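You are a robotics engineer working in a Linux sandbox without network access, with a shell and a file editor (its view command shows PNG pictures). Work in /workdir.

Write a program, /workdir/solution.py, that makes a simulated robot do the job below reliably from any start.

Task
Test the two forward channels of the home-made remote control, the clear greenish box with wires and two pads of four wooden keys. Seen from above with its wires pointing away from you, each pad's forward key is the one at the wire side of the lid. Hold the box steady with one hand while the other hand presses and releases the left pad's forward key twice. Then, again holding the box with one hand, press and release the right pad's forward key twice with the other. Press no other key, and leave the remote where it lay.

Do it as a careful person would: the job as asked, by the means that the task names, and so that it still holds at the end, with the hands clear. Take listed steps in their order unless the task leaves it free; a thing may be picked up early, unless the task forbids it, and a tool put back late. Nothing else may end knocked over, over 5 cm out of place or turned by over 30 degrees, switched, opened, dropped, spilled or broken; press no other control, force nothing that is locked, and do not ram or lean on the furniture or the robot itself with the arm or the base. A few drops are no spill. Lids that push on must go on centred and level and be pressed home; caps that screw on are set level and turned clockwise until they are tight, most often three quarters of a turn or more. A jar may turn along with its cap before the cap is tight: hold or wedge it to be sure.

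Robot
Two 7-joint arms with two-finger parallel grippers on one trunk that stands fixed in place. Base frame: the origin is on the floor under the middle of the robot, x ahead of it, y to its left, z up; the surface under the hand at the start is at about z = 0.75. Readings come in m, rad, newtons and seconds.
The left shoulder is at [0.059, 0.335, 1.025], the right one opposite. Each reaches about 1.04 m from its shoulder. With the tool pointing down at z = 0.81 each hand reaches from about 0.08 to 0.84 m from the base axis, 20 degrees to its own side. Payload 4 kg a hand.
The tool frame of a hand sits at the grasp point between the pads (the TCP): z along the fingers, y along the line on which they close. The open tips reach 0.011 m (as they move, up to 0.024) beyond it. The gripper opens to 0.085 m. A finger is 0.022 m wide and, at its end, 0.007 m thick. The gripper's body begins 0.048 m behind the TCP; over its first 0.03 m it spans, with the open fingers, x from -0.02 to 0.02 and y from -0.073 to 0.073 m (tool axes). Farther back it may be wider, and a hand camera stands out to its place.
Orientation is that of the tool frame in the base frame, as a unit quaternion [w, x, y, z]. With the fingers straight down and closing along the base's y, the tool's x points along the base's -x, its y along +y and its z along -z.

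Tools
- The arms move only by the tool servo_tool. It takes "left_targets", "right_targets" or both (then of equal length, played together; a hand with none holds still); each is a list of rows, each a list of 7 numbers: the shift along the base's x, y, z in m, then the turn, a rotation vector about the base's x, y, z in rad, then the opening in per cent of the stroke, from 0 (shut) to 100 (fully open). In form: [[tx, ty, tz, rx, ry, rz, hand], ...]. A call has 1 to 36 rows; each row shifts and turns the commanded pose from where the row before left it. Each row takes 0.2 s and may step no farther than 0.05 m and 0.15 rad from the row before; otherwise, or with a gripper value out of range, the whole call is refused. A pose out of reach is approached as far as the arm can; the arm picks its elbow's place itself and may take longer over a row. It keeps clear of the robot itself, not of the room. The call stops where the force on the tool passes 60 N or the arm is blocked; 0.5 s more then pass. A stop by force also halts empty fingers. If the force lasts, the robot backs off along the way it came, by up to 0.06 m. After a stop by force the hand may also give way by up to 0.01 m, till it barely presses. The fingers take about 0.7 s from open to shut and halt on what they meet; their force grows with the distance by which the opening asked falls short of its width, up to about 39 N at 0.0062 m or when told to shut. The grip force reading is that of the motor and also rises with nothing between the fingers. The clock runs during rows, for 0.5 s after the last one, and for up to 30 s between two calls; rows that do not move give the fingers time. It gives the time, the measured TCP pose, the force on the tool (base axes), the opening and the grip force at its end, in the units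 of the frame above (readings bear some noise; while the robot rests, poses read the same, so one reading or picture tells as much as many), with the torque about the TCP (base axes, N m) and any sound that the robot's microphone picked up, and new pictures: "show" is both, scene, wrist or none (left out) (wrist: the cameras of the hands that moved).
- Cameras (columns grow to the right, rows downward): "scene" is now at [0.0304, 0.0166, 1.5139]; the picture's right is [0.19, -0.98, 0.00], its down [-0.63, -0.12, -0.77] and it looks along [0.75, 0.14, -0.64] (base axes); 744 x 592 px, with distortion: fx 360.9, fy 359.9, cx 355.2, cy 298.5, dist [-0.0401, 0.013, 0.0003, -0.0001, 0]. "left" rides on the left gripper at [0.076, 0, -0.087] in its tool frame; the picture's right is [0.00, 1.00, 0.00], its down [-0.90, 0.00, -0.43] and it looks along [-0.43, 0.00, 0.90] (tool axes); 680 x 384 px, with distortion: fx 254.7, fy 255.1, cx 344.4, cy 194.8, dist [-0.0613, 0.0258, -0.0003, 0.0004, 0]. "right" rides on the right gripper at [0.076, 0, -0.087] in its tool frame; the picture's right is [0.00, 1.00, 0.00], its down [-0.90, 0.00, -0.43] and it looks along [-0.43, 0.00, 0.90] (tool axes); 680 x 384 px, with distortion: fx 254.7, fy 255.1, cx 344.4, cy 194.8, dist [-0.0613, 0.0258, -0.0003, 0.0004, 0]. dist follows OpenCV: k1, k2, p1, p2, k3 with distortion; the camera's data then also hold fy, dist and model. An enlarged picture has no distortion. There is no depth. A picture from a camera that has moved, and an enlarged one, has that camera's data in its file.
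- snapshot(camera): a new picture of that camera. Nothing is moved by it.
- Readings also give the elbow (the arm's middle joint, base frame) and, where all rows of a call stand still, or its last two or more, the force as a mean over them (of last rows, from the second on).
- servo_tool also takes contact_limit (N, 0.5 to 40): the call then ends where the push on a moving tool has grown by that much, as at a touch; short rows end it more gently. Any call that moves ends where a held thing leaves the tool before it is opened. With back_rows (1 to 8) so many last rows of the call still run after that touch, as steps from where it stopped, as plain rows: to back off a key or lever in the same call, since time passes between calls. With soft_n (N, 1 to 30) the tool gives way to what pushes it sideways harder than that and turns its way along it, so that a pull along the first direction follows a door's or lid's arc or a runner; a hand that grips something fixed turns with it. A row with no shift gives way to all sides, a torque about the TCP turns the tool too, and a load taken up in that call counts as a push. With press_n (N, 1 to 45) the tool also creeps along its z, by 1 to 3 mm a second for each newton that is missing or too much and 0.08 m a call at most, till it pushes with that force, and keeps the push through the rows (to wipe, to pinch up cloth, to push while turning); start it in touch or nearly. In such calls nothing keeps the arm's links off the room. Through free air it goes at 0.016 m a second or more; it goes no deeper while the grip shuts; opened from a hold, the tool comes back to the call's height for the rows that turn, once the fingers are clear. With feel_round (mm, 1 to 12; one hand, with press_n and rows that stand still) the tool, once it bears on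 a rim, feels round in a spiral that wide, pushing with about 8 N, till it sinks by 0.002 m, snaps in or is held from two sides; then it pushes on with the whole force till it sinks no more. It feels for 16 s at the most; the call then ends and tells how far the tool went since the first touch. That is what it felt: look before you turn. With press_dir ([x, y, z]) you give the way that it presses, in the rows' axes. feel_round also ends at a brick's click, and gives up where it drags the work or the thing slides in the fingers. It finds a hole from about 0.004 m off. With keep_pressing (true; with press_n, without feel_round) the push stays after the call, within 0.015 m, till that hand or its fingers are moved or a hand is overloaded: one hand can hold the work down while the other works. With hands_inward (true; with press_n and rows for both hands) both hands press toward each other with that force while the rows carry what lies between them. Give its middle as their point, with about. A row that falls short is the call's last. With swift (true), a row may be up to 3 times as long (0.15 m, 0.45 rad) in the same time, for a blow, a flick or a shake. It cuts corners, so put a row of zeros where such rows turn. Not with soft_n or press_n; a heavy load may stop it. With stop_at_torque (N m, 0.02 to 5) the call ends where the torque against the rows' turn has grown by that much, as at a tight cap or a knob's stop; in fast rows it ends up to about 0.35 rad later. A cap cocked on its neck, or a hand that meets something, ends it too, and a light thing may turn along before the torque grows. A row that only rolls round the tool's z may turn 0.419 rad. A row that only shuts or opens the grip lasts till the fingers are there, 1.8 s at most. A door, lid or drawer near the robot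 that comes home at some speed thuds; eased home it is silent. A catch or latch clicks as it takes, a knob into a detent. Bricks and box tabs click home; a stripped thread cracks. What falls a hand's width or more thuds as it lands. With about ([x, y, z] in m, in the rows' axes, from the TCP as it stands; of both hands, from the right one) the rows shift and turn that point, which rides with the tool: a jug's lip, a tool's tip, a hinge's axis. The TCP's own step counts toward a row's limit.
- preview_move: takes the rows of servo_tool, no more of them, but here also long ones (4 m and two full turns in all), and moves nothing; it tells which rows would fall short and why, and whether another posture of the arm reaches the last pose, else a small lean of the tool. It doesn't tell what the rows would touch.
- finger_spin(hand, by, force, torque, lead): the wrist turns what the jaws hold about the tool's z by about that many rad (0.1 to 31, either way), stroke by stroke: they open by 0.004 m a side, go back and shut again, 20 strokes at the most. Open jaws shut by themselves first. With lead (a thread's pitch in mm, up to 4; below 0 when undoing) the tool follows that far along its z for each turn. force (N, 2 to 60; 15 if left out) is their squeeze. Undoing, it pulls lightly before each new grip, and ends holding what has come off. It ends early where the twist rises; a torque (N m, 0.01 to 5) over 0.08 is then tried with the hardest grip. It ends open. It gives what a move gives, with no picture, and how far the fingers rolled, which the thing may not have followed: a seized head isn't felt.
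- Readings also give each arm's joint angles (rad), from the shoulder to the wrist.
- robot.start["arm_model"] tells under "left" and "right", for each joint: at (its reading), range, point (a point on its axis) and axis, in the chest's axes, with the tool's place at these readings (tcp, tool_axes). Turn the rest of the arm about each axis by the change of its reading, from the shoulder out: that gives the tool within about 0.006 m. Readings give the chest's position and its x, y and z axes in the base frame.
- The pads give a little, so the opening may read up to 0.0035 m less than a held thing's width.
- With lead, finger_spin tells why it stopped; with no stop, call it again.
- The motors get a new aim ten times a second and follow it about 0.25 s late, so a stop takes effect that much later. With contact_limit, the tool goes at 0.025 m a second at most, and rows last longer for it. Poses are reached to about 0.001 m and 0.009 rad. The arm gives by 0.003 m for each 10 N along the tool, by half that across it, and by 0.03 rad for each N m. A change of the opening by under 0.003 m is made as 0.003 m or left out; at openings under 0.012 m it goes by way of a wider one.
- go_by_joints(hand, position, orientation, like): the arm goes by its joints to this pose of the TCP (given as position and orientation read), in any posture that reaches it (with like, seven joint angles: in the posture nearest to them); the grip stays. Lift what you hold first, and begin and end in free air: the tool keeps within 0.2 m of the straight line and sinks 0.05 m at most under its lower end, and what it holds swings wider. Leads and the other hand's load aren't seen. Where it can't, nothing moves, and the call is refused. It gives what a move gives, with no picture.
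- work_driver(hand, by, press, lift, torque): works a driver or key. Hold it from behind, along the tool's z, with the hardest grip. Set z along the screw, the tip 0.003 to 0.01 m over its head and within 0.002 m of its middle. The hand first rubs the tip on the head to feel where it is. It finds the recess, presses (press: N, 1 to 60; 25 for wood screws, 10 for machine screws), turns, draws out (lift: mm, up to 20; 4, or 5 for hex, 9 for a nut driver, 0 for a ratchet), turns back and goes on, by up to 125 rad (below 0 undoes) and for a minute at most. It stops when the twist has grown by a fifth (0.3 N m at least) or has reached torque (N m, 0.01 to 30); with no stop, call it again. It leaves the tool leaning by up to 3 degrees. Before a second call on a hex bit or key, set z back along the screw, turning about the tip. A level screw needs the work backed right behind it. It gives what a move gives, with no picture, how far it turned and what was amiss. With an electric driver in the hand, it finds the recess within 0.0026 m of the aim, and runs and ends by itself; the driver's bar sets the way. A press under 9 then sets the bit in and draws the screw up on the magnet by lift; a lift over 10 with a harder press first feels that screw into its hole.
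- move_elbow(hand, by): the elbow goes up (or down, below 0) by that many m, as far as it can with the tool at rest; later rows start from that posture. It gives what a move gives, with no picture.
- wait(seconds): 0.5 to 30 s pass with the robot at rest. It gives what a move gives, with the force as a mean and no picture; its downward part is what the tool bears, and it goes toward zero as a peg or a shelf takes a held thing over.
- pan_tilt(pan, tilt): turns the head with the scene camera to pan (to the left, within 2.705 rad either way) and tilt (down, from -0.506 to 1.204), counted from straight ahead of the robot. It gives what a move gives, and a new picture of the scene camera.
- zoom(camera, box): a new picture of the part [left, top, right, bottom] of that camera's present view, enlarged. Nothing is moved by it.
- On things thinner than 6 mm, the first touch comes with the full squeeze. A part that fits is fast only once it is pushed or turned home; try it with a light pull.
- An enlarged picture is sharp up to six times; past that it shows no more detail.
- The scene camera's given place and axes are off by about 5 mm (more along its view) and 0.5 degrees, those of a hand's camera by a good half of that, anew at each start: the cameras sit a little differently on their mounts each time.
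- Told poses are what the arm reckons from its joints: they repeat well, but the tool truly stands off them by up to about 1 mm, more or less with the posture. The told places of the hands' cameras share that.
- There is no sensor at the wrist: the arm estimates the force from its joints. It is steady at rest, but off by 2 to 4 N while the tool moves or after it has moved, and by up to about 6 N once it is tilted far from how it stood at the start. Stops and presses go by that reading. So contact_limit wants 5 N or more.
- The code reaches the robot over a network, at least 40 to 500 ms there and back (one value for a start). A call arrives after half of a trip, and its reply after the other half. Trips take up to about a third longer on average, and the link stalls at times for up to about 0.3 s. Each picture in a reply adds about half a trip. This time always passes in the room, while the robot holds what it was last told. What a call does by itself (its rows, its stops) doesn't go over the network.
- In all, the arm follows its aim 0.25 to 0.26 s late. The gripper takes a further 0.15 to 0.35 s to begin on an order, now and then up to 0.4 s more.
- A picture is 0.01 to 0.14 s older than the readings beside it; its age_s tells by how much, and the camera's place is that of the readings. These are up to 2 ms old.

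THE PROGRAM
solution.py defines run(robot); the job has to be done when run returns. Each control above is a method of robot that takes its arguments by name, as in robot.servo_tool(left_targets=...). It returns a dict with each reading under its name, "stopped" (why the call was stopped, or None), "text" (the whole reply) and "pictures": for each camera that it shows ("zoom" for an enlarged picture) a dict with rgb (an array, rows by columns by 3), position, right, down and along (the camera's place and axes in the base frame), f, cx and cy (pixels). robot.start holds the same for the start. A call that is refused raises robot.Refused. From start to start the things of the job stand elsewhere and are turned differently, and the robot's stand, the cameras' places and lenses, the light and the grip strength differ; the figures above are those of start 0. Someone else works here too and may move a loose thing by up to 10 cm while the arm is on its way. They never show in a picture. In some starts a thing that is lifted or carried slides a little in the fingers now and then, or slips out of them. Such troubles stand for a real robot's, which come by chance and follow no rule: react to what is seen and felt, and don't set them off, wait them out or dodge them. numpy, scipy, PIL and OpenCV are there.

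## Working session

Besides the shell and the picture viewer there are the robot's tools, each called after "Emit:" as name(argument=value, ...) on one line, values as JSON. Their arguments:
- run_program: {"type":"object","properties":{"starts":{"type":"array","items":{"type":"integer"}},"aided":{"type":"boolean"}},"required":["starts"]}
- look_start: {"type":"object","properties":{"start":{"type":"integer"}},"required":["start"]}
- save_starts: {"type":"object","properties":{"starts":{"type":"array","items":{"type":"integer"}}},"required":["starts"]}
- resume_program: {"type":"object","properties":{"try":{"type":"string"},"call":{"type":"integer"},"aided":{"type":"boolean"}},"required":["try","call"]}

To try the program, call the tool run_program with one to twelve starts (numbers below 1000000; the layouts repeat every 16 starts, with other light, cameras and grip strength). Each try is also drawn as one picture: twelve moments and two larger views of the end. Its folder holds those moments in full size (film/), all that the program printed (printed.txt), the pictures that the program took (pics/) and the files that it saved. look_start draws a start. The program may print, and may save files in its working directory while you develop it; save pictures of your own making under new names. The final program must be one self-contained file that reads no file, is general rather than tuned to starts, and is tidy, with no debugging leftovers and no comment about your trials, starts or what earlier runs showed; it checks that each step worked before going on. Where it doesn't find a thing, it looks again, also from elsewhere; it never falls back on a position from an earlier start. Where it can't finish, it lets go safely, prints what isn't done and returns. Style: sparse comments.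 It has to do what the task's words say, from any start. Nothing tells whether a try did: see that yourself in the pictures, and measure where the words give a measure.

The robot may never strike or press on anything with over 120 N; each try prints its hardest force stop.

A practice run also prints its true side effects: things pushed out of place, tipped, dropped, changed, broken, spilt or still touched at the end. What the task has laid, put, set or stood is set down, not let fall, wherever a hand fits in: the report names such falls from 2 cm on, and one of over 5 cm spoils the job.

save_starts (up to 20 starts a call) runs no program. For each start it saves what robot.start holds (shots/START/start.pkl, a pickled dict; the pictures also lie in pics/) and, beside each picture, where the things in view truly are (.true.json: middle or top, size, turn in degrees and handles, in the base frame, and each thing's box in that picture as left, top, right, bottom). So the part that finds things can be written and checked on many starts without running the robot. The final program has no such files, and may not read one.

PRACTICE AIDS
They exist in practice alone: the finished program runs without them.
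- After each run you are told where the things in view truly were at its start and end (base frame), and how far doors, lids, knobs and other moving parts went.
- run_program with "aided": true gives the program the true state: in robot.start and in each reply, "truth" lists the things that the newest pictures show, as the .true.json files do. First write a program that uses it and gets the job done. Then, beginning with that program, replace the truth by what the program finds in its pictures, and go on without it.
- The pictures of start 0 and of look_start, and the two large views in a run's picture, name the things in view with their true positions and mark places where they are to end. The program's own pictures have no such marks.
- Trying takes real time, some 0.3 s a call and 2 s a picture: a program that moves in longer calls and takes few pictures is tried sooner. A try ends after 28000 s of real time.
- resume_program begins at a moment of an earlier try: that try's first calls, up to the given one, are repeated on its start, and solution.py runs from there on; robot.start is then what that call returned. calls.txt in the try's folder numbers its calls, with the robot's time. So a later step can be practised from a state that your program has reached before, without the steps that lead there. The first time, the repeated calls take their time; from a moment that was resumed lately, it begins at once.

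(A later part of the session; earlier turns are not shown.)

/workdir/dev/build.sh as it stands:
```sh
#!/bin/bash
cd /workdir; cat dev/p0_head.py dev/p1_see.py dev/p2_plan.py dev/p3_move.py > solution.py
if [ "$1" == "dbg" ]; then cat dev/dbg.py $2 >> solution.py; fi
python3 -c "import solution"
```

Emit:
run_program(starts=[1608,2409,3210,4011,4812,5613,6414,7215], aided=true)

```text
start 1608: the program ran to its end; ended at 151 s after 67 calls; force stops 0; side effects: none; picture: runs/027_start1608/film.png
truly, at the start (base frame, m): remote control middle [0.821, 0.105, 0.76], turned -109.0 degrees; left pad forward key middle [0.849, 0.129, 0.775], slid to -0.0 (shut 0.0, open 0.002); craft stick offcut middle [0.775, 0.352, 0.751], turned 10.0 degrees; craft stick middle [0.84, 0.316, 0.751], turned -82.0 degrees; lithium cell middle [0.826, -0.265, 0.761], turned -89.0 degrees; craft stick offcut middle [0.775, 0.55, 0.751], turned -18.0 degrees; spare motor middle [0.785, -0.361, 0.758], turned -30.0 degrees; craft stick middle [0.847, 0.262, 0.751], turned -80.0 degrees; craft stick middle [0.84, 0.235, 0.751], turned -87.0 degrees; craft stick middle [0.854, 0.289, 0.751], turned -87.0 degrees; cardboard plate middle [0.85, 0.44, 0.751], turned -86.0 degrees; cell tray middle [0.85, -0.265, 0.757], turned -90.0 degrees; lithium cell middle [0.8, 0.112, 0.759], turned -109.0 degrees; left pad inner key middle [0.831, 0.121, 0.775], slid to -0.0 (shut 0.0, open 0.002); near gear motor middle [0.835, 0.005, 0.755], turned 92.0 degrees; remote control lid middle [0.819, 0.107, 0.77], turned to -0.0 degrees (shut 0.0, open 125.0)
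truly, at the end (base frame, m): remote control middle [0.82, 0.106, 0.76], turned -109.0 degrees; left pad forward key middle [0.849, 0.129, 0.775], slid to -0.0 (shut 0.0, open 0.002); right pad forward key middle [0.828, 0.066, 0.775], slid to -0.0 (shut 0.0, open 0.002); craft stick offcut middle [0.775, 0.352, 0.751], turned 10.0 degrees; spare motor middle [0.785, -0.361, 0.758], turned -30.0 degrees; spare motor middle [0.79, -0.46, 0.758], turned -110.0 degrees; lithium cell middle [0.826, -0.265, 0.761], turned -89.0 degrees; solder coil middle [0.84, -0.39, 0.754], turned -90.0 degrees; craft stick middle [0.84, 0.316, 0.751], turned -82.0 degrees; craft stick offcut middle [0.775, 0.55, 0.751], turned -18.0 degrees; cardboard plate middle [0.85, 0.44, 0.751], turned -86.0 degrees; cell tray middle [0.85, -0.265, 0.757], turned -90.0 degrees; craft stick middle [0.854, 0.289, 0.751], turned -87.0 degrees; craft stick middle [0.847, 0.262, 0.751], turned -80.0 degrees; craft stick middle [0.84, 0.235, 0.751], turned -87.0 degrees; lithium cell middle [0.874, -0.265, 0.761], turned -89.0 degrees
truly, parts that move: left pad forward key slides from 0 (shut) to 2 (open) mm: -0 at the start, -0 to 1.5 on the way, -0 at the end; left pad inner key slides from 0 (shut) to 2 (open) mm: -0 at the start, -0 to -0 on the way, -0 at the end; remote control lid turns from 0 (shut) to 125 (open) degrees: -0 at the start, -0 to -0 on the way, -0 at the end; right pad forward key slides from 0 (shut) to 2 (open) mm: -0 at the start, -0 to 1.5 on the way, -0 at the end; left pad reverse key slides from 0 (shut) to 2 (open) mm: -0 at the start, -0 to -0 on the way, -0 at the end; spare motor shaft turns from 0 (shut) to 360 (open) degrees: -0 at the start, -0 to -0 on the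 way, -0 at the end; right pad outer key slides from 0 (shut) to 2 (open) mm: -0 at the start, -0 to -0 on the way, -0 at the end; right pad reverse key slides from 0 (shut) to 2 (open) mm: -0 at the start, -0 to -0 on the way, -0 at the end
Both forward keys have been pressed and released twice.
The remote lies 1 mm from where it lay.

start 2409: the program ran to its end; ended at 125 s after 67 calls; force stops 0; side effects: none; picture: runs/027_start2409/film.png
truly, at the start (base frame, m): remote control middle [0.817, 0.026, 0.76], turned 174.0 degrees; left pad forward key middle [0.847, 0.004, 0.775], slid to -0.0 (shut 0.0, open 0.002); blue and red wire middle [0.751, -0.111, 0.753]; green and black wire middle [0.752, -0.112, 0.753]; craft stick offcut middle [0.775, 0.302, 0.751], turned 10.0 degrees; near gear motor middle [0.722, -0.011, 0.755], turned 15.0 degrees; blue and red wire middle [0.772, -0.082, 0.753]; green and black wire middle [0.772, -0.08, 0.754]; far gear motor middle [0.775, -0.071, 0.755], turned -15.0 degrees; right pad reverse key middle [0.784, 0.036, 0.775], slid to -0.0 (shut 0.0, open 0.002); near small motor middle [0.743, -0.009, 0.758], turned -3.0 degrees; far small motor middle [0.796, -0.065, 0.758], turned -7.0 degrees; lithium cell middle [0.826, -0.315, 0.761], turned -89.0 degrees; spare motor middle [0.785, -0.411, 0.758], turned -30.0 degrees; craft stick middle [0.84, 0.185, 0.751], turned -87.0 degrees; craft stick middle [0.84, 0.266, 0.751], turned -82.0 degrees
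truly, at the end (base frame, m): remote control middle [0.818, 0.026, 0.76], turned 174.0 degrees; left pad forward key middle [0.848, 0.004, 0.775], slid to -0.0 (shut 0.0, open 0.002); right pad forward key middle [0.781, 0.009, 0.775], slid to -0.0 (shut 0.0, open 0.002); craft stick offcut middle [0.775, 0.302, 0.751], turned 10.0 degrees; spare motor middle [0.785, -0.411, 0.758], turned -30.0 degrees; craft stick offcut middle [0.775, 0.5, 0.751], turned -18.0 degrees; lithium cell middle [0.826, -0.315, 0.761], turned -89.0 degrees; spare motor middle [0.79, -0.51, 0.758], turned -110.0 degrees; solder coil middle [0.84, -0.44, 0.754], turned -90.0 degrees; cardboard plate middle [0.85, 0.39, 0.751], turned -86.0 degrees; cell tray middle [0.85, -0.315, 0.757], turned -90.0 degrees; craft stick middle [0.84, 0.266, 0.751], turned -82.0 degrees; lithium cell middle [0.874, -0.315, 0.761], turned -89.0 degrees; wire snippet middle [0.776, -0.575, 0.751], turned -120.0 degrees; craft stick middle [0.854, 0.239, 0.751], turned -87.0 degrees; green and black wire middle [0.752, -0.112, 0.753]
truly, parts that move: left pad forward key slides from 0 (shut) to 2 (open) mm: -0 at the start, -0 to 1.5 on the way, -0 at the end; right pad reverse key slides from 0 (shut) to 2 (open) mm: -0 at the start, -0 to -0 on the way, -0 at the end; right pad forward key slides from 0 (shut) to 2 (open) mm: -0 at the start, -0 to 1.5 on the way, -0 at the end; right pad outer key slides from 0 (shut) to 2 (open) mm: -0 at the start, -0 to -0 on the way, -0 at the end; right pad inner key slides from 0 (shut) to 2 (open) mm: -0 at the start, -0 to -0 on the way, -0 at the end; remote control lid turns from 0 (shut) to 125 (open) degrees: -0 at the start, -0 to -0 on the way, -0 at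 the end; near small motor flag turns from 0 (shut) to 360 (open) degrees: -0 at the start, -0 to -0 on the way, -0 at the end; near gear motor flag turns from 0 (shut) to 360 (open) degrees: 0 at the start, 0 to 3008 on the way, 3008 at the end
Both forward keys have been pressed and released twice.
The remote lies 1 mm from where it lay.

start 3210: the program ran to its end; ended at 124 s after 61 calls; force stops 0; side effects: none; picture: runs/027_start3210/film.png
truly, at the start (base frame, m): remote control middle [0.802, -0.008, 0.76], turned -65.0 degrees; craft stick offcut middle [0.825, 0.352, 0.751], turned 10.0 degrees; lithium cell middle [0.782, -0.017, 0.759], turned -65.0 degrees; remote control lid middle [0.8, -0.008, 0.77], turned to -0.0 degrees (shut 0.0, open 125.0)
truly, at the end (base frame, m): remote control middle [0.802, -0.008, 0.76], turned -65.0 degrees; left pad forward key middle [0.806, 0.029, 0.775], slid to -0.0 (shut 0.0, open 0.002); right pad forward key middle [0.835, -0.031, 0.775], slid to -0.0 (shut 0.0, open 0.002); craft stick offcut middle [0.825, 0.352, 0.751], turned 10.0 degrees; spare motor middle [0.835, -0.361, 0.758], turned -30.0 degrees; spare motor middle [0.84, -0.46, 0.758], turned -110.0 degrees; lithium cell middle [0.876, -0.265, 0.761], turned -89.0 degrees; solder coil middle [0.89, -0.39, 0.754], turned -90.0 degrees; craft stick offcut middle [0.825, 0.55, 0.751], turned -18.0 degrees; craft stick middle [0.89, 0.316, 0.751], turned -82.0 degrees; cardboard plate middle [0.9, 0.44, 0.751], turned -86.0 degrees; cell tray middle [0.9, -0.265, 0.757], turned -90.0 degrees; craft stick middle [0.904, 0.289, 0.751], turned -87.0 degrees; craft stick middle [0.897, 0.262, 0.751], turned -80.0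 degrees; craft stick middle [0.89, 0.235, 0.751], turned -87.0 degrees; lithium cell middle [0.924, -0.265, 0.761], turned -89.0 degrees
truly, parts that move: remote control lid turns from 0 (shut) to 125 (open) degrees: -0 at the start, -0 to -0 on the way, -0 at the end; left pad forward key slides from 0 (shut) to 2 (open) mm: -0 at the start, -0 to 1.5 on the way, -0 at the end; right pad forward key slides from 0 (shut) to 2 (open) mm: -0 at the start, -0 to 1.5 on the way, -0 at the end; spare motor shaft turns from 0 (shut) to 360 (open) degrees: -0 at the start, -0 to -0 on the way, -0 at the end; left pad outer key slides from 0 (shut) to 2 (open) mm: -0 at the start, -0 to -0 on the way, -0 at the end; left pad reverse key slides from 0 (shut) to 2 (open) mm: -0 at the start, -0 to -0 on the way, -0 at the end; left pad inner key slides from 0 (shut) to 2 (open) mm: -0 at the start, -0 to -0 on the way, -0 at the end; right pad inner key slides from 0 (shut) to 2 (open) mm: -0 at the start, -0 to -0 on the way, -0 at the end
Both forward keys have been pressed and released twice.
The remote lies 1 mm from where it lay.

start 4011: the program ran to its end; ended at 149 s after 67 calls; force stops 0; side effects: none; picture: runs/027_start4011/film.png
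truly, at the start (base frame, m): remote control middle [0.834, -0.106, 0.76], turned -112.0 degrees; left pad forward key middle [0.864, -0.083, 0.775], slid to -0.0 (shut 0.0, open 0.002); right pad forward key middle [0.841, -0.145, 0.775], slid to -0.0 (shut 0.0, open 0.002); right pad reverse key middle [0.815, -0.134, 0.775], slid to -0.0 (shut 0.0, open 0.002); right pad outer key middle [0.823, -0.151, 0.775], slid to -0.0 (shut 0.0, open 0.002); near gear motor middle [0.844, -0.207, 0.755], turned 89.0 degrees; right pad inner key middle [0.833, -0.129, 0.775], slid to -0.0 (shut 0.0, open 0.002); near small motor middle [0.848, -0.187, 0.758], turned 71.0 degrees; spare motor middle [0.835, -0.41, 0.758], turned -30.0 degrees; lithium cell middle [0.814, -0.097, 0.759], turned -112.0 degrees; remote control lid middle [0.833, -0.104, 0.77], turned to -0.0 degrees (shut 0.0, open 125.0); lithium cell middle [0.876, -0.315, 0.761], turned -89.0 degrees; left pad inner key middle [0.846, -0.09, 0.775], slid to -0.0 (shut 0.0, open 0.002); left pad reverse key middle [0.84, -0.073, 0.775], slid to -0.0 (shut 0.0, open 0.002)
truly, at the end (base frame, m): remote control middle [0.834, -0.105, 0.76], turned -112.0 degrees; left pad forward key middle [0.864, -0.083, 0.775], slid to -0.0 (shut 0.0, open 0.002); right pad forward key middle [0.84, -0.145, 0.775], slid to -0.0 (shut 0.0, open 0.002); craft stick offcut middle [0.825, 0.302, 0.751], turned 10.0 degrees; spare motor middle [0.835, -0.41, 0.758], turned -30.0 degrees; wire snippet middle [0.86, -0.379, 0.751], turned -70.0 degrees; near gear motor flag middle [0.822, -0.207, 0.755], turned to 3456.0 degrees (shut 0.0, open 360.0); lithium cell middle [0.876, -0.315, 0.761], turned -89.0 degrees; spare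 motor middle [0.84, -0.51, 0.758], turned -110.0 degrees; near gear motor middle [0.844, -0.207, 0.755], turned 89.0 degrees; right pad outer key middle [0.822, -0.151, 0.775], slid to -0.0 (shut 0.0, open 0.002); right pad reverse key middle [0.815, -0.134, 0.775], slid to -0.0 (shut 0.0, open 0.002); near small motor flag middle [0.843, -0.185, 0.758], turned to -0.0 degrees (shut 0.0, open 360.0); near small motor middle [0.848, -0.187, 0.758], turned 71.0 degrees; solder coil middle [0.89, -0.44, 0.754], turned -90.0 degrees; cardboard plate middle [0.9, 0.39, 0.751], turned -86.0 degrees
truly, parts that move: left pad forward key slides from 0 (shut) to 2 (open) mm: -0 at the start, -0 to 1.5 on the way, -0 at the end; right pad forward key slides from 0 (shut) to 2 (open) mm: -0 at the start, -0 to 1.5 on the way, -0 at the end; right pad reverse key slides from 0 (shut) to 2 (open) mm: -0 at the start, -0 to -0 on the way, -0 at the end; right pad outer key slides from 0 (shut) to 2 (open) mm: -0 at the start, -0 to -0 on the way, -0 at the end; right pad inner key slides from 0 (shut) to 2 (open) mm: -0 at the start, -0 to -0 on the way, -0 at the end; remote control lid turns from 0 (shut) to 125 (open) degrees: -0 at the start, -0 to -0 on the way, -0 at the end; left pad inner key slides from 0 (shut) to 2 (open) mm: -0 at the start, -0 to -0 on the way, -0 at the end; left pad reverse key slides from 0 (shut) to 2 (open) mm: -0 at the start, -0 to -0 on the way, -0 at the end
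Both forward keys have been pressed and released twice.
The remote lies 1 mm from where it lay.

start 4812: the program ran to its end; ended at 135 s after 67 calls; force stops 0; side effects: none; picture: runs/027_start4812/film.png
truly, at the start (base frame, m): remote control middle [0.779, -0.067, 0.76], turned 32.0 degrees; left pad forward key middle [0.741, -0.067, 0.775], slid to -0.0 (shut 0.0, open 0.002); spare motor middle [0.785, -0.361, 0.758], turned -30.0 degrees; green and black wire middle [0.746, 0.082, 0.753]; blue and red wire middle [0.748, 0.082, 0.753]; lithium cell middle [0.826, -0.265, 0.761], turned -89.0 degrees; spare motor middle [0.79, -0.46, 0.758], turned -110.0 degrees; left pad outer key middle [0.736, -0.086, 0.775], slid to -0.0 (shut 0.0, open 0.002); blue and red wire middle [0.749, 0.046, 0.753]; green and black wire middle [0.75, 0.044, 0.754]; far small motor middle [0.741, 0.018, 0.758], turned -150.0 degrees; far small motor flag middle [0.743, 0.013, 0.758], turned to -0.0 degrees (shut 0.0, open 360.0); far gear motor middle [0.753, 0.036, 0.755], turned -158.0 degrees; solder coil middle [0.84, -0.39, 0.754], turned -90.0 degrees; cell tray middle [0.85, -0.265, 0.757], turned -90.0 degrees; left pad inner key middle [0.76, -0.072, 0.775], slid to -0.0 (shut 0.0, open 0.002)
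truly, at the end (base frame, m): remote control middle [0.779, -0.067, 0.76], turned 31.0 degrees; left pad forward key middle [0.741, -0.067, 0.775], slid to -0.0 (shut 0.0, open 0.002); right pad forward key middle [0.798, -0.031, 0.775], slid to -0.0 (shut 0.0, open 0.002); wire snippet middle [0.765, -0.419, 0.751], turned -20.0 degrees; spare motor middle [0.785, -0.361, 0.758], turned -30.0 degrees; spare motor middle [0.79, -0.46, 0.758], turned -110.0 degrees; wire snippet middle [0.81, -0.33, 0.751], turned -70.0 degrees; lithium cell middle [0.826, -0.265, 0.761], turned -89.0 degrees; wire snippet middle [0.776, -0.525, 0.751], turned -120.0 degrees; solder coil middle [0.84, -0.39, 0.754], turned -90.0 degrees; craft stick middle [0.84, 0.316, 0.751], turned -82.0 degrees; cardboard plate middle [0.85, 0.44, 0.751], turned -86.0 degrees; craft stick middle [0.854, 0.289, 0.751], turned -87.0 degrees; cell tray middle [0.85, -0.265, 0.757], turned -90.0 degrees; craft stick middle [0.847, 0.262, 0.751], turned -80.0 degrees; craft stick middle [0.84, 0.235, 0.751], turned -87.0 degrees
truly, parts that move: left pad forward key slides from 0 (shut) to 2 (open) mm: -0 at the start, -0 to 1.5 on the way, -0 at the end; left pad outer key slides from 0 (shut) to 2 (open) mm: -0 at the start, -0 to -0 on the way, -0 at the end; far small motor flag turns from 0 (shut) to 360 (open) degrees: -0 at the start, -0 to -0 on the way, -0 at the end; left pad inner key slides from 0 (shut) to 2 (open) mm: -0 at the start, -0 to -0 on the way, -0 at the end; right pad forward key slides from 0 (shut) to 2 (open) mm: -0 at the start, -0 to 1.5 on the way, -0 at the end; left pad reverse key slides from 0 (shut) to 2 (open) mm: -0 at the start, -0 to -0 on the way, -0 at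 the end; remote control lid turns from 0 (shut) to 125 (open) degrees: -0 at the start, -0 to -0 on the way, -0 at the end; right pad inner key slides from 0 (shut) to 2 (open) mm: -0 at the start, -0 to -0 on the way, -0 at the end
Both forward keys have been pressed and released twice.
The remote lies 1 mm from where it lay.

start 5613: the program ran to its end; ended at 129 s after 67 calls; force stops 0; side effects: none; picture: runs/027_start5613/film.png
truly, at the start (base frame, m): remote control middle [0.712, -0.067, 0.76], turned -133.0 degrees; left pad forward key middle [0.748, -0.057, 0.775], slid to -0.0 (shut 0.0, open 0.002); right pad forward key middle [0.703, -0.107, 0.775], slid to -0.0 (shut 0.0, open 0.002); near gear motor flag middle [0.664, -0.156, 0.755], turned to 0.0 degrees (shut 0.0, open 360.0); near gear motor middle [0.684, -0.165, 0.755], turned 68.0 degrees; near small motor middle [0.695, -0.148, 0.758], turned 49.0 degrees; near small motor flag middle [0.691, -0.144, 0.758], turned to -0.0 degrees (shut 0.0, open 360.0); spare motor middle [0.735, -0.36, 0.758], turned -30.0 degrees; right pad outer key middle [0.684, -0.106, 0.775], slid to -0.0 (shut 0.0, open 0.002); lithium cell middle [0.776, -0.265, 0.761], turned -89.0 degrees; right pad reverse key middle [0.684, -0.087, 0.775], slid to -0.0 (shut 0.0, open 0.002); right pad inner key middle [0.702, -0.088, 0.775], slid to -0.0 (shut 0.0, open 0.002); far gear motor middle [0.765, -0.159, 0.755], turned 38.0 degrees; green and black wire middle [0.769, -0.166, 0.753]; cell tray middle [0.8, -0.265, 0.757], turned -90.0 degrees; blue and red wire middle [0.77, -0.168, 0.753]
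truly, at the end (base frame, m): remote control middle [0.711, -0.066, 0.76], turned -133.0 degrees; left pad forward key middle [0.747, -0.056, 0.775], slid to -0.0 (shut 0.0, open 0.002); right pad forward key middle [0.703, -0.105, 0.775], slid to -0.0 (shut 0.0, open 0.002); craft stick offcut middle [0.725, 0.352, 0.751], turned 10.0 degrees; spare motor middle [0.735, -0.36, 0.758], turned -30.0 degrees; spare motor middle [0.74, -0.46, 0.758], turned -110.0 degrees; lithium cell middle [0.776, -0.265, 0.761], turned -89.0 degrees; solder coil middle [0.79, -0.39, 0.754], turned -90.0 degrees; craft stick middle [0.79, 0.316, 0.751], turned -82.0 degrees; near gear motor middle [0.684, -0.165, 0.755], turned 68.0 degrees; near gear motor flag middle [0.664, -0.156, 0.755], turned to 4367.7 degrees (shut 0.0, open 360.0); cardboard plate middle [0.8, 0.44, 0.751], turned -86.0 degrees; craft stick middle [0.804, 0.289, 0.751], turned -87.0 degrees; craft stick middle [0.797, 0.262, 0.751], turned -80.0 degrees; near small motor middle [0.695, -0.148, 0.758], turned 49.0 degrees; near small motor flag middle [0.691, -0.144, 0.758], turned to -0.0 degrees (shut 0.0, open 360.0)
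truly, parts that move: left pad forward key slides from 0 (shut) to 2 (open) mm: -0 at the start, -0 to 1.5 on the way, -0 at the end; right pad forward key slides from 0 (shut) to 2 (open) mm: -0 at the start, -0 to 1.5 on the way, -0 at the end; near gear motor flag turns from 0 (shut) to 360 (open) degrees: 0 at the start, 0 to 4367.7 on the way, 4367.7 at the end; near small motor flag turns from 0 (shut) to 360 (open) degrees: -0 at the start, -0 to -0 on the way, -0 at the end; right pad outer key slides from 0 (shut) to 2 (open) mm: -0 at the start, -0 to -0 on the way, -0 at the end; right pad reverse key slides from 0 (shut) to 2 (open) mm: -0 at the start, -0 to -0 on the way, -0 at the end; right pad inner key slides from 0 (shut) to 2 (open) mm: -0 at the start, -0 to -0 on the way, -0 at the end; remote control lid turns from 0 (shut) to 125 (open) degrees: -0 at the start, -0 to -0 on the way, -0 at the end
Both forward keys have been pressed and released twice.
The remote lies 1 mm from where it lay.

start 6414: the program ran to its end; ended at 123 s after 67 calls; force stops 0; side effects: none; picture: runs/027_start6414/film.png
truly, at the start (base frame, m): remote control middle [0.851, -0.03, 0.76], turned 66.0 degrees; lithium cell middle [0.676, -0.415, 0.761], turned -89.0 degrees; craft stick offcut middle [0.625, 0.202, 0.751], turned 10.0 degrees; cell tray middle [0.7, -0.415, 0.757], turned -90.0 degrees; lithium cell middle [0.724, -0.415, 0.761], turned -89.0 degrees; spare motor middle [0.635, -0.51, 0.758], turned -30.0 degrees; craft stick middle [0.69, 0.166, 0.751], turned -82.0 degrees; cardboard plate middle [0.7, 0.29, 0.751], turned -86.0 degrees; craft stick offcut middle [0.625, 0.4, 0.751], turned -18.0 degrees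; craft stick middle [0.704, 0.139, 0.751], turned -87.0 degrees; craft stick middle [0.697, 0.112, 0.751], turned -80.0 degrees; craft stick middle [0.69, 0.085, 0.751], turned -87.0 degrees; solder coil middle [0.69, -0.54, 0.754], turned -90.0 degrees; craft stick offcut middle [0.765, 0.195, 0.751], turned -50.0 degrees; cell tester middle [0.835, -0.422, 0.762], turned -98.0 degrees; brass tip cleaner middle [0.775, -0.515, 0.761], turned -90.0 degrees
truly, at the end (base frame, m): remote control middle [0.851, -0.03, 0.76], turned 66.0 degrees; left pad forward key middle [0.821, -0.052, 0.775], slid to -0.0 (shut 0.0, open 0.002); right pad forward key middle [0.847, 0.01, 0.775], slid to -0.0 (shut 0.0, open 0.002); craft stick offcut middle [0.625, 0.4, 0.751], turned -18.0 degrees; lithium cell middle [0.676, -0.415, 0.761], turned -89.0 degrees; cell tray middle [0.7, -0.415, 0.757], turned -90.0 degrees; cardboard plate middle [0.7, 0.29, 0.751], turned -86.0 degrees; lithium cell middle [0.724, -0.415, 0.761], turned -89.0 degrees; spare motor middle [0.635, -0.51, 0.758], turned -30.0 degrees; cardboard plate middle [0.7, 0.47, 0.751], turned -97.0 degrees; craft stick offcut middle [0.625, 0.202, 0.751], turned 10.0 degrees; solder coil middle [0.69, -0.54, 0.754], turned -90.0 degrees; craft stick middle [0.69, 0.166, 0.751], turned -82.0 degrees; craft stick offcut middle [0.778, 0.222, 0.751], turned -155.0 degrees; brass tip cleaner middle [0.775, -0.515, 0.761], turned -90.0 degrees; craft stick offcut middle [0.765, 0.195, 0.751], turned -50.0 degrees
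truly, parts that move: left pad forward key slides from 0 (shut) to 2 (open) mm: -0 at the start, -0 to 1.5 on the way, -0 at the end; right pad forward key slides from 0 (shut) to 2 (open) mm: -0 at the start, -0 to 1.5 on the way, -0 at the end; spare motor shaft turns from 0 (shut) to 360 (open) degrees: -0 at the start, -0 to -0 on the way, -0 at the end; left pad outer key slides from 0 (shut) to 2 (open) mm: -0 at the start, -0 to -0 on the way, -0 at the end; left pad reverse key slides from 0 (shut) to 2 (open) mm: -0 at the start, -0 to -0 on the way, -0 at the end; left pad inner key slides from 0 (shut) to 2 (open) mm: -0 at the start, -0 to -0 on the way, -0 at the end; remote control lid turns from 0 (shut) to 125 (open) degrees: -0 at the start, -0 to -0 on the way, -0 at the end; right pad inner key slides from 0 (shut) to 2 (open) mm: -0 at the start, -0 to -0 on the way, -0 at the end
Both forward keys have been pressed and released twice.
The remote lies 1 mm from where it lay.

start 7215: the program ran to its end; ended at 120 s after 67 calls; force stops 0; side effects: none; picture: runs/027_start7215/film.png
truly, at the start (base frame, m): remote control middle [0.768, 0.171, 0.76], turned 136.0 degrees; left pad forward key middle [0.778, 0.135, 0.775], slid to -0.0 (shut 0.0, open 0.002); right pad forward key middle [0.729, 0.18, 0.775], slid to -0.0 (shut 0.0, open 0.002); green and black wire middle [0.632, 0.102, 0.753]; blue and red wire middle [0.632, 0.104, 0.753]; blue and red wire middle [0.666, 0.114, 0.753]; green and black wire middle [0.668, 0.115, 0.754]; far gear motor middle [0.675, 0.12, 0.755], turned -54.0 degrees; far small motor middle [0.695, 0.113, 0.758], turned -45.0 degrees; near gear motor middle [0.67, 0.2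, 0.755], turned -23.0 degrees; near small motor middle [0.688, 0.189, 0.758], turned -41.0 degrees; right pad outer key middle [0.73, 0.199, 0.775], slid to -0.0 (shut 0.0, open 0.002); lithium cell middle [0.826, -0.215, 0.761], turned -89.0 degrees; right pad inner key middle [0.747, 0.182, 0.775], slid to -0.0 (shut 0.0, open 0.002); left pad inner key middle [0.778, 0.155, 0.775], slid to -0.0 (shut 0.0, open 0.002); left pad outer key middle [0.797, 0.134, 0.775], slid to -0.0 (shut 0.0, open 0.002)
truly, at the end (base frame, m): remote control middle [0.769, 0.171, 0.76], turned 135.0 degrees; left pad forward key middle [0.778, 0.135, 0.775], slid to -0.0 (shut 0.0, open 0.002); right pad forward key middle [0.73, 0.181, 0.775], slid to -0.0 (shut 0.0, open 0.002); near gear motor middle [0.67, 0.2, 0.755], turned -23.0 degrees; near small motor flag middle [0.691, 0.193, 0.758], turned to -0.0 degrees (shut 0.0, open 360.0); near small motor middle [0.688, 0.189, 0.758], turned -41.0 degrees; right pad outer key middle [0.731, 0.2, 0.775], slid to -0.0 (shut 0.0, open 0.002); craft stick offcut middle [0.775, 0.402, 0.751], turned 10.0 degrees; spare motor middle [0.785, -0.311, 0.758], turned -30.0 degrees; spare motor middle [0.79, -0.41, 0.758], turned -110.0 degrees; right pad reverse key middle [0.75, 0.2, 0.775], slid to -0.0 (shut 0.0, open 0.002); right pad inner key middle [0.749, 0.182, 0.775], slid to -0.0 (shut 0.0, open 0.002); wire snippet middle [0.81, -0.28, 0.751], turned -70.0 degrees; remote control lid middle [0.771, 0.172, 0.77], turned to -0.0 degrees (shut 0.0, open 125.0); far gear motor middle [0.675, 0.12, 0.755], turned -54.0 degrees; solder coil middle [0.84, -0.34, 0.754], turned -90.0 degrees
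truly, parts that move: left pad forward key slides from 0 (shut) to 2 (open) mm: -0 at the start, -0 to 1.5 on the way, -0 at the end; right pad forward key slides from 0 (shut) to 2 (open) mm: -0 at the start, -0 to 1.5 on the way, -0 at the end; right pad outer key slides from 0 (shut) to 2 (open) mm: -0 at the start, -0 to -0 on the way, -0 at the end; right pad inner key slides from 0 (shut) to 2 (open) mm: -0 at the start, -0 to -0 on the way, -0 at the end; left pad inner key slides from 0 (shut) to 2 (open) mm: -0 at the start, -0 to -0 on the way, -0 at the end; left pad outer key slides from 0 (shut) to 2 (open) mm: -0 at the start, -0 to -0 on the way, -0 at the end; right pad reverse key slides from 0 (shut) to 2 (open) mm: -0 at the start, -0 to -0 on the way, -0 at the end; remote control lid turns from 0 (shut) to 125 (open) degrees: -0 at the start, -0 to -0 on the way, -0 at the end
Both forward keys have been pressed and released twice.
The remote lies 2 mm from where it lay.
```

```bash
cd /workdir; python3 dev/sumlog.py runs/027_start* | grep -E "strokes|!!|HEARD" | cut -c1-200; for d in runs/02[457]_*; do echo -n "${d:5} "; grep "sink<stroke" $d/log.txt | sed -E 's/.* op [0-9.]+ [0-9.-]+ ([0-9.-]+) J.*/\1/' | tr '\n' ' '; echo; done
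```

```text
  strokes 800.9/7.9N** 806.4/0.2N 800.7/7.1N** 805.8/0.2N 797.4/5.5N** 804.6/-0.1N 797.5/4.2N** 805.5/1.0N
  strokes 799.4/2.3N** 807.4/-2.3N 799.3/3.4N** 807.0/-2.6N 799.2/4.4N** 806.7/0.3N 799.2/5.1N** 806.7/0.1N
  strokes 799.4/5.5N** 806.7/0.9N 799.5/5.6N** 807.4/0.4N 801.1/6.6N** 808.1/0.8N 801.1/6.0N** 807.9/0.6N
  strokes 799.8/1.8N** 807.3/-1.7N 799.9/2.5N** 807.2/-0.1N 798.4/3.3N** 804.9/-0.3N 798.4/2.8N** 805.2/-1.6N
  strokes 800.5/5.9N** 807.2/0.2N 800.4/6.0N** 807.1/0.0N 800.8/5.1N** 808.0/-0.2N 800.6/5.9N** 807.2/0.7N
  strokes 801.5/6.1N** 806.9/-2.1N 801.6/5.1N** 807.2/-1.8N 797.5/4.2N** 805.9/-0.5N 797.7/3.2N** 806.2/-1.0N
  strokes 800.5/5.5N** 807.1/-2.5N 800.5/3.5N** 806.6/-2.7N 800.5/4.7N** 807.2/-0.7N 800.4/3.1N** 806.9/-1.2N
  strokes 799.9/4.6N** 807.9/-0.9N 800.1/3.9N** 807.5/-0.7N 801.2/3.4N** 808.3/-0.6N 801.3/3.4N** 807.8/-1.3N
024_start11 19.3 19.0 18.4 18.5 18.1 18.6 18.2 18.6 
024_start12 17.2 16.8 17.0 16.5 16.7 16.6 17.3 17.0 
024_start13 22.6 22.4 22.4 23.1 22.5 23.1 22.5 22.2 
024_start14 17.8 17.5 17.4 17.0 17.5 17.4 17.7 18.1 
024_start15 19.7 20.4 20.1 19.8 20.1 20.5 20.1 20.0 
024_start3 18.0 17.7 18.1 17.5 18.2 17.5 17.9 17.9 
025_start0 30.3 30.4 30.3 30.0 30.4 30.2 30.8 29.9 
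025_start1 30.9 30.6 30.7 30.9 30.8 31.0 30.9 30.9 
025_start10 19.9 20.5 20.0 19.6 20.2 20.1 20.2 19.9 
025_start12 
025_start4 18.4 18.2 18.1 17.7 18.5 18.5 18.1 17.9 
025_start6 12.8 12.9 13.3 12.9 13.0 13.2 12.9 13.0 
027_start1608 19.2 19.4 18.9 18.9 19.2 18.7 18.9 19.3 
027_start2409 18.0 18.2 17.8 18.2 18.3 18.8 17.9 18.0 
027_start3210 18.1 17.8 17.8 18.7 18.1 17.8 18.5 17.8 
027_start4011 17.1 17.4 17.1 17.2 16.7 17.2 17.5 16.7 
027_start4812 19.5 19.5 19.6 20.1 19.6 19.3 19.3 19.3 
027_start5613 24.8 25.2 25.0 24.8 24.7 24.7 25.1 24.9 
027_start6414 16.0 16.2 15.9 15.5 16.4 16.3 16.2 16.5 
027_start7215 19.1 19.9 19.9 19.2 19.6 19.4 19.1 19.4 
```

```bash
cd /workdir; dev/build.sh; tail -5 solution.py; grep -cE "truth|pickle|open\(" solution.py; awk 'length>120' solution.py; md5sum solution.py
```

```text
            break
    if job.to_press:
        print("Not done: still to be pressed:", ", ".join(job.to_press))
    if job.arms.clicks > CLICKS_PER_PRESS * (len(PRESSES) - len(job.to_press)):
        print("There were more clicks than presses: a key has bounced or been brushed.")
0
cacbcc90e7574786d140fb9d1b886c73  solution.py
```

Emit:
run_program(starts=[81608,92409,103210,114011,124812,135613,146414,157215,168000,178401,188802,199205])

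```text
start 81608: the program ran to its end; ended at 153 s after 67 calls; force stops 0; side effects: none; picture: runs/028_start81608/film.png
truly, at the start (base frame, m): remote control middle [0.821, 0.105, 0.76], turned -109.0 degrees; craft stick offcut middle [0.775, 0.352, 0.751], turned 10.0 degrees; craft stick middle [0.84, 0.316, 0.751], turned -82.0 degrees; craft stick middle [0.84, 0.235, 0.751], turned -87.0 degrees; craft stick middle [0.847, 0.262, 0.751], turned -80.0 degrees; craft stick middle [0.854, 0.289, 0.751], turned -87.0 degrees; lithium cell middle [0.8, 0.112, 0.759], turned -109.0 degrees; left pad outer key middle [0.842, 0.147, 0.775], slid to -0.0 (shut 0.0, open 0.002); cardboard plate middle [0.85, 0.44, 0.751], turned -86.0 degrees; remote control lid middle [0.819, 0.107, 0.77], turned to -0.0 degrees (shut 0.0, open 125.0); craft stick offcut middle [0.775, 0.55, 0.751], turned -18.0 degrees; craft stick offcut middle [0.915, 0.345, 0.751], turned -50.0 degrees; lithium cell middle [0.826, -0.265, 0.761], turned -89.0 degrees; spare motor middle [0.785, -0.361, 0.758], turned -30.0 degrees; craft stick offcut middle [0.928, 0.372, 0.751], turned -155.0 degrees; cell tray middle [0.85, -0.265, 0.757], turned -90.0 degrees
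truly, at the end (base frame, m): remote control middle [0.82, 0.106, 0.76], turned -109.0 degrees; left pad forward key middle [0.849, 0.13, 0.775], slid to -0.0 (shut 0.0, open 0.002); right pad forward key middle [0.828, 0.067, 0.775], slid to -0.0 (shut 0.0, open 0.002); craft stick offcut middle [0.775, 0.352, 0.751], turned 10.0 degrees; spare motor middle [0.785, -0.361, 0.758], turned -30.0 degrees; spare motor middle [0.79, -0.46, 0.758], turned -110.0 degrees; lithium cell middle [0.826, -0.265, 0.761], turned -89.0 degrees; solder coil middle [0.84, -0.39, 0.754], turned -90.0 degrees; craft stick middle [0.84, 0.316, 0.751], turned -82.0 degrees; cardboard plate middle [0.85, 0.44, 0.751], turned -86.0 degrees; craft stick middle [0.854, 0.289, 0.751], turned -87.0 degrees; cell tray middle [0.85, -0.265, 0.757], turned -90.0 degrees; craft stick middle [0.847, 0.262, 0.751], turned -80.0 degrees; craft stick middle [0.84, 0.235, 0.751], turned -87.0 degrees; wire snippet middle [0.829, -0.505, 0.751], turned 35.0 degrees; lithium cell middle [0.874, -0.265, 0.761], turned -89.0 degrees
truly, parts that move: left pad outer key slides from 0 (shut) to 2 (open) mm: -0 at the start, -0 to -0 on the way, -0 at the end; remote control lid turns from 0 (shut) to 125 (open) degrees: -0 at the start, -0 to -0 on the way, -0 at the end; left pad forward key slides from 0 (shut) to 2 (open) mm: -0 at the start, -0 to 1.5 on the way, -0 at the end; right pad forward key slides from 0 (shut) to 2 (open) mm: -0 at the start, -0 to 1.5 on the way, -0 at the end; right pad outer key slides from 0 (shut) to 2 (open) mm: -0 at the start, -0 to -0 on the way, -0 at the end; right pad reverse key slides from 0 (shut) to 2 (open) mm: -0 at the start, -0 to -0 on the way, -0 at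 the end; right pad inner key slides from 0 (shut) to 2 (open) mm: -0 at the start, -0 to -0 on the way, -0 at the end; left pad inner key slides from 0 (shut) to 2 (open) mm: -0 at the start, -0 to -0 on the way, -0 at the end
Both forward keys have been pressed and released twice.
The remote lies 1 mm from where it lay.

start 92409: the program ran to its end; ended at 121 s after 67 calls; force stops 0; side effects: none; picture: runs/028_start92409/film.png
truly, at the start (base frame, m): remote control middle [0.817, 0.026, 0.76], turned 174.0 degrees; blue and red wire middle [0.751, -0.111, 0.753]; green and black wire middle [0.752, -0.112, 0.753]; blue and red wire middle [0.772, -0.082, 0.753]; green and black wire middle [0.772, -0.079, 0.754]; spare motor middle [0.785, -0.41, 0.758], turned -30.0 degrees; near gear motor middle [0.722, -0.011, 0.755], turned 15.0 degrees; lithium cell middle [0.826, -0.315, 0.761], turned -89.0 degrees; far gear motor middle [0.775, -0.071, 0.755], turned -15.0 degrees; craft stick offcut middle [0.775, 0.302, 0.751], turned 10.0 degrees; near small motor middle [0.743, -0.009, 0.758], turned -3.0 degrees; far small motor middle [0.796, -0.064, 0.758], turned -7.0 degrees; cell tray middle [0.85, -0.315, 0.757], turned -90.0 degrees
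truly, at the end (base frame, m): remote control middle [0.817, 0.027, 0.76], turned 174.0 degrees; left pad forward key middle [0.847, 0.004, 0.775], slid to -0.0 (shut 0.0, open 0.002); right pad forward key middle [0.781, 0.01, 0.775], slid to -0.0 (shut 0.0, open 0.002); craft stick offcut middle [0.775, 0.302, 0.751], turned 10.0 degrees; spare motor middle [0.785, -0.41, 0.758], turned -30.0 degrees; lithium cell middle [0.826, -0.315, 0.761], turned -89.0 degrees; craft stick offcut middle [0.775, 0.5, 0.751], turned -18.0 degrees; spare motor middle [0.79, -0.51, 0.758], turned -110.0 degrees; solder coil middle [0.84, -0.44, 0.754], turned -90.0 degrees; cell tray middle [0.85, -0.315, 0.757], turned -90.0 degrees; cardboard plate middle [0.85, 0.39, 0.751], turned -86.0 degrees; craft stick middle [0.84, 0.266, 0.751], turned -82.0 degrees; lithium cell middle [0.874, -0.315, 0.761], turned -89.0 degrees; green and black wire middle [0.752, -0.112, 0.753]; blue and red wire middle [0.751, -0.111, 0.753]; craft stick middle [0.854, 0.239, 0.751], turned -87.0 degrees
truly, parts that move: left pad forward key slides from 0 (shut) to 2 (open) mm: -0 at the start, -0 to 1.5 on the way, -0 at the end; right pad forward key slides from 0 (shut) to 2 (open) mm: -0 at the start, -0 to 1.5 on the way, -0 at the end; right pad outer key slides from 0 (shut) to 2 (open) mm: -0 at the start, -0 to -0 on the way, -0 at the end; right pad reverse key slides from 0 (shut) to 2 (open) mm: -0 at the start, -0 to -0 on the way, -0 at the end; right pad inner key slides from 0 (shut) to 2 (open) mm: -0 at the start, -0 to -0 on the way, -0 at the end; remote control lid turns from 0 (shut) to 125 (open) degrees: -0 at the start, -0 to -0 on the way, -0 at the end; near small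 motor flag turns from 0 (shut) to 360 (open) degrees: -0 at the start, -0 to -0 on the way, -0 at the end; left pad inner key slides from 0 (shut) to 2 (open) mm: -0 at the start, -0 to -0 on the way, -0 at the end
Both forward keys have been pressed and released twice.
The remote lies 1 mm from where it lay.

start 103210: the program ran to its end; ended at 125 s after 67 calls; force stops 0; side effects: none; picture: runs/028_start103210/film.png
truly, at the start (base frame, m): remote control middle [0.802, -0.008, 0.76], turned -65.0 degrees; left pad forward key middle [0.806, 0.029, 0.775], slid to -0.0 (shut 0.0, open 0.002); right pad forward key middle [0.835, -0.031, 0.775], slid to -0.0 (shut 0.0, open 0.002); lithium cell middle [0.782, -0.017, 0.759], turned -65.0 degrees; right pad reverse key middle [0.81, -0.042, 0.775], slid to -0.0 (shut 0.0, open 0.002); remote control lid middle [0.8, -0.008, 0.77], turned to -0.0 degrees (shut 0.0, open 125.0); right pad outer key middle [0.828, -0.048, 0.775], slid to -0.0 (shut 0.0, open 0.002); right pad inner key middle [0.818, -0.025, 0.775], slid to -0.0 (shut 0.0, open 0.002); left pad outer key middle [0.789, 0.037, 0.775], slid to -0.0 (shut 0.0, open 0.002); spare motor middle [0.835, -0.361, 0.758], turned -30.0 degrees; lithium cell middle [0.876, -0.265, 0.761], turned -89.0 degrees; near small motor middle [0.87, -0.054, 0.758], turned 118.0 degrees; craft stick offcut middle [0.825, 0.352, 0.751], turned 10.0 degrees; near gear motor middle [0.883, -0.07, 0.755], turned 136.0 degrees; cell tray middle [0.9, -0.265, 0.757], turned -90.0 degrees
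truly, at the end (base frame, m): remote control middle [0.802, -0.009, 0.76], turned -65.0 degrees; left pad forward key middle [0.806, 0.028, 0.775], slid to -0.0 (shut 0.0, open 0.002); right pad forward key middle [0.835, -0.032, 0.775], slid to -0.0 (shut 0.0, open 0.002); spare motor middle [0.835, -0.361, 0.758], turned -30.0 degrees; spare motor middle [0.84, -0.46, 0.758], turned -110.0 degrees; wire snippet middle [0.86, -0.33, 0.751], turned -70.0 degrees; wire snippet middle [0.826, -0.525, 0.751], turned -120.0 degrees; lithium cell middle [0.876, -0.265, 0.761], turned -89.0 degrees; solder coil middle [0.89, -0.39, 0.754], turned -90.0 degrees; craft stick middle [0.89, 0.316, 0.751], turned -82.0 degrees; cardboard plate middle [0.9, 0.44, 0.751], turned -86.0 degrees; cell tray middle [0.9, -0.265, 0.757], turned -90.0 degrees; craft stick middle [0.904, 0.289, 0.751], turned -87.0 degrees; craft stick middle [0.897, 0.262, 0.751], turned -80.0 degrees; craft stick middle [0.89, 0.235, 0.751], turned -87.0 degrees; lithium cell middle [0.924, -0.265, 0.761], turned -89.0 degrees
truly, parts that move: left pad forward key slides from 0 (shut) to 2 (open) mm: -0 at the start, -0 to 1.5 on the way, -0 at the end; right pad forward key slides from 0 (shut) to 2 (open) mm: -0 at the start, -0 to 1.5 on the way, -0 at the end; right pad reverse key slides from 0 (shut) to 2 (open) mm: -0 at the start, -0 to -0 on the way, -0 at the end; remote control lid turns from 0 (shut) to 125 (open) degrees: -0 at the start, -0 to -0 on the way, -0 at the end; right pad outer key slides from 0 (shut) to 2 (open) mm: -0 at the start, -0 to -0 on the way, -0 at the end; right pad inner key slides from 0 (shut) to 2 (open) mm: -0 at the start, -0 to -0 on the way, -0 at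 the end; left pad outer key slides from 0 (shut) to 2 (open) mm: -0 at the start, -0 to -0 on the way, -0 at the end; spare motor shaft turns from 0 (shut) to 360 (open) degrees: -0 at the start, -0 to -0 on the way, -0 at the end
Both forward keys have been pressed and released twice.
The remote lies 1 mm from where it lay.

start 114011: the program ran to its end; ended at 152 s after 72 calls; force stops 0; side effects: none; picture: runs/028_start114011/film.png
truly, at the start (base frame, m): remote control middle [0.834, -0.106, 0.76], turned -112.0 degrees; left pad forward key middle [0.864, -0.083, 0.775], slid to -0.0 (shut 0.0, open 0.002); spare motor middle [0.835, -0.411, 0.758], turned -30.0 degrees; spare motor middle [0.84, -0.51, 0.758], turned -110.0 degrees; left pad reverse key middle [0.84, -0.073, 0.775], slid to -0.0 (shut 0.0, open 0.002); lithium cell middle [0.814, -0.098, 0.759], turned -112.0 degrees; craft stick offcut middle [0.825, 0.302, 0.751], turned 10.0 degrees; lithium cell middle [0.876, -0.315, 0.761], turned -89.0 degrees; left pad outer key middle [0.858, -0.065, 0.775], slid to -0.0 (shut 0.0, open 0.002); remote control lid middle [0.833, -0.104, 0.77], turned to -0.0 degrees (shut 0.0, open 125.0); left pad inner key middle [0.846, -0.09, 0.775], slid to -0.0 (shut 0.0, open 0.002); near gear motor middle [0.844, -0.207, 0.755], turned 89.0 degrees; craft stick middle [0.89, 0.185, 0.751], turned -87.0 degrees; solder coil middle [0.89, -0.44, 0.754], turned -90.0 degrees; near small motor middle [0.848, -0.187, 0.758], turned 71.0 degrees; craft stick middle [0.897, 0.212, 0.751], turned -80.0 degrees
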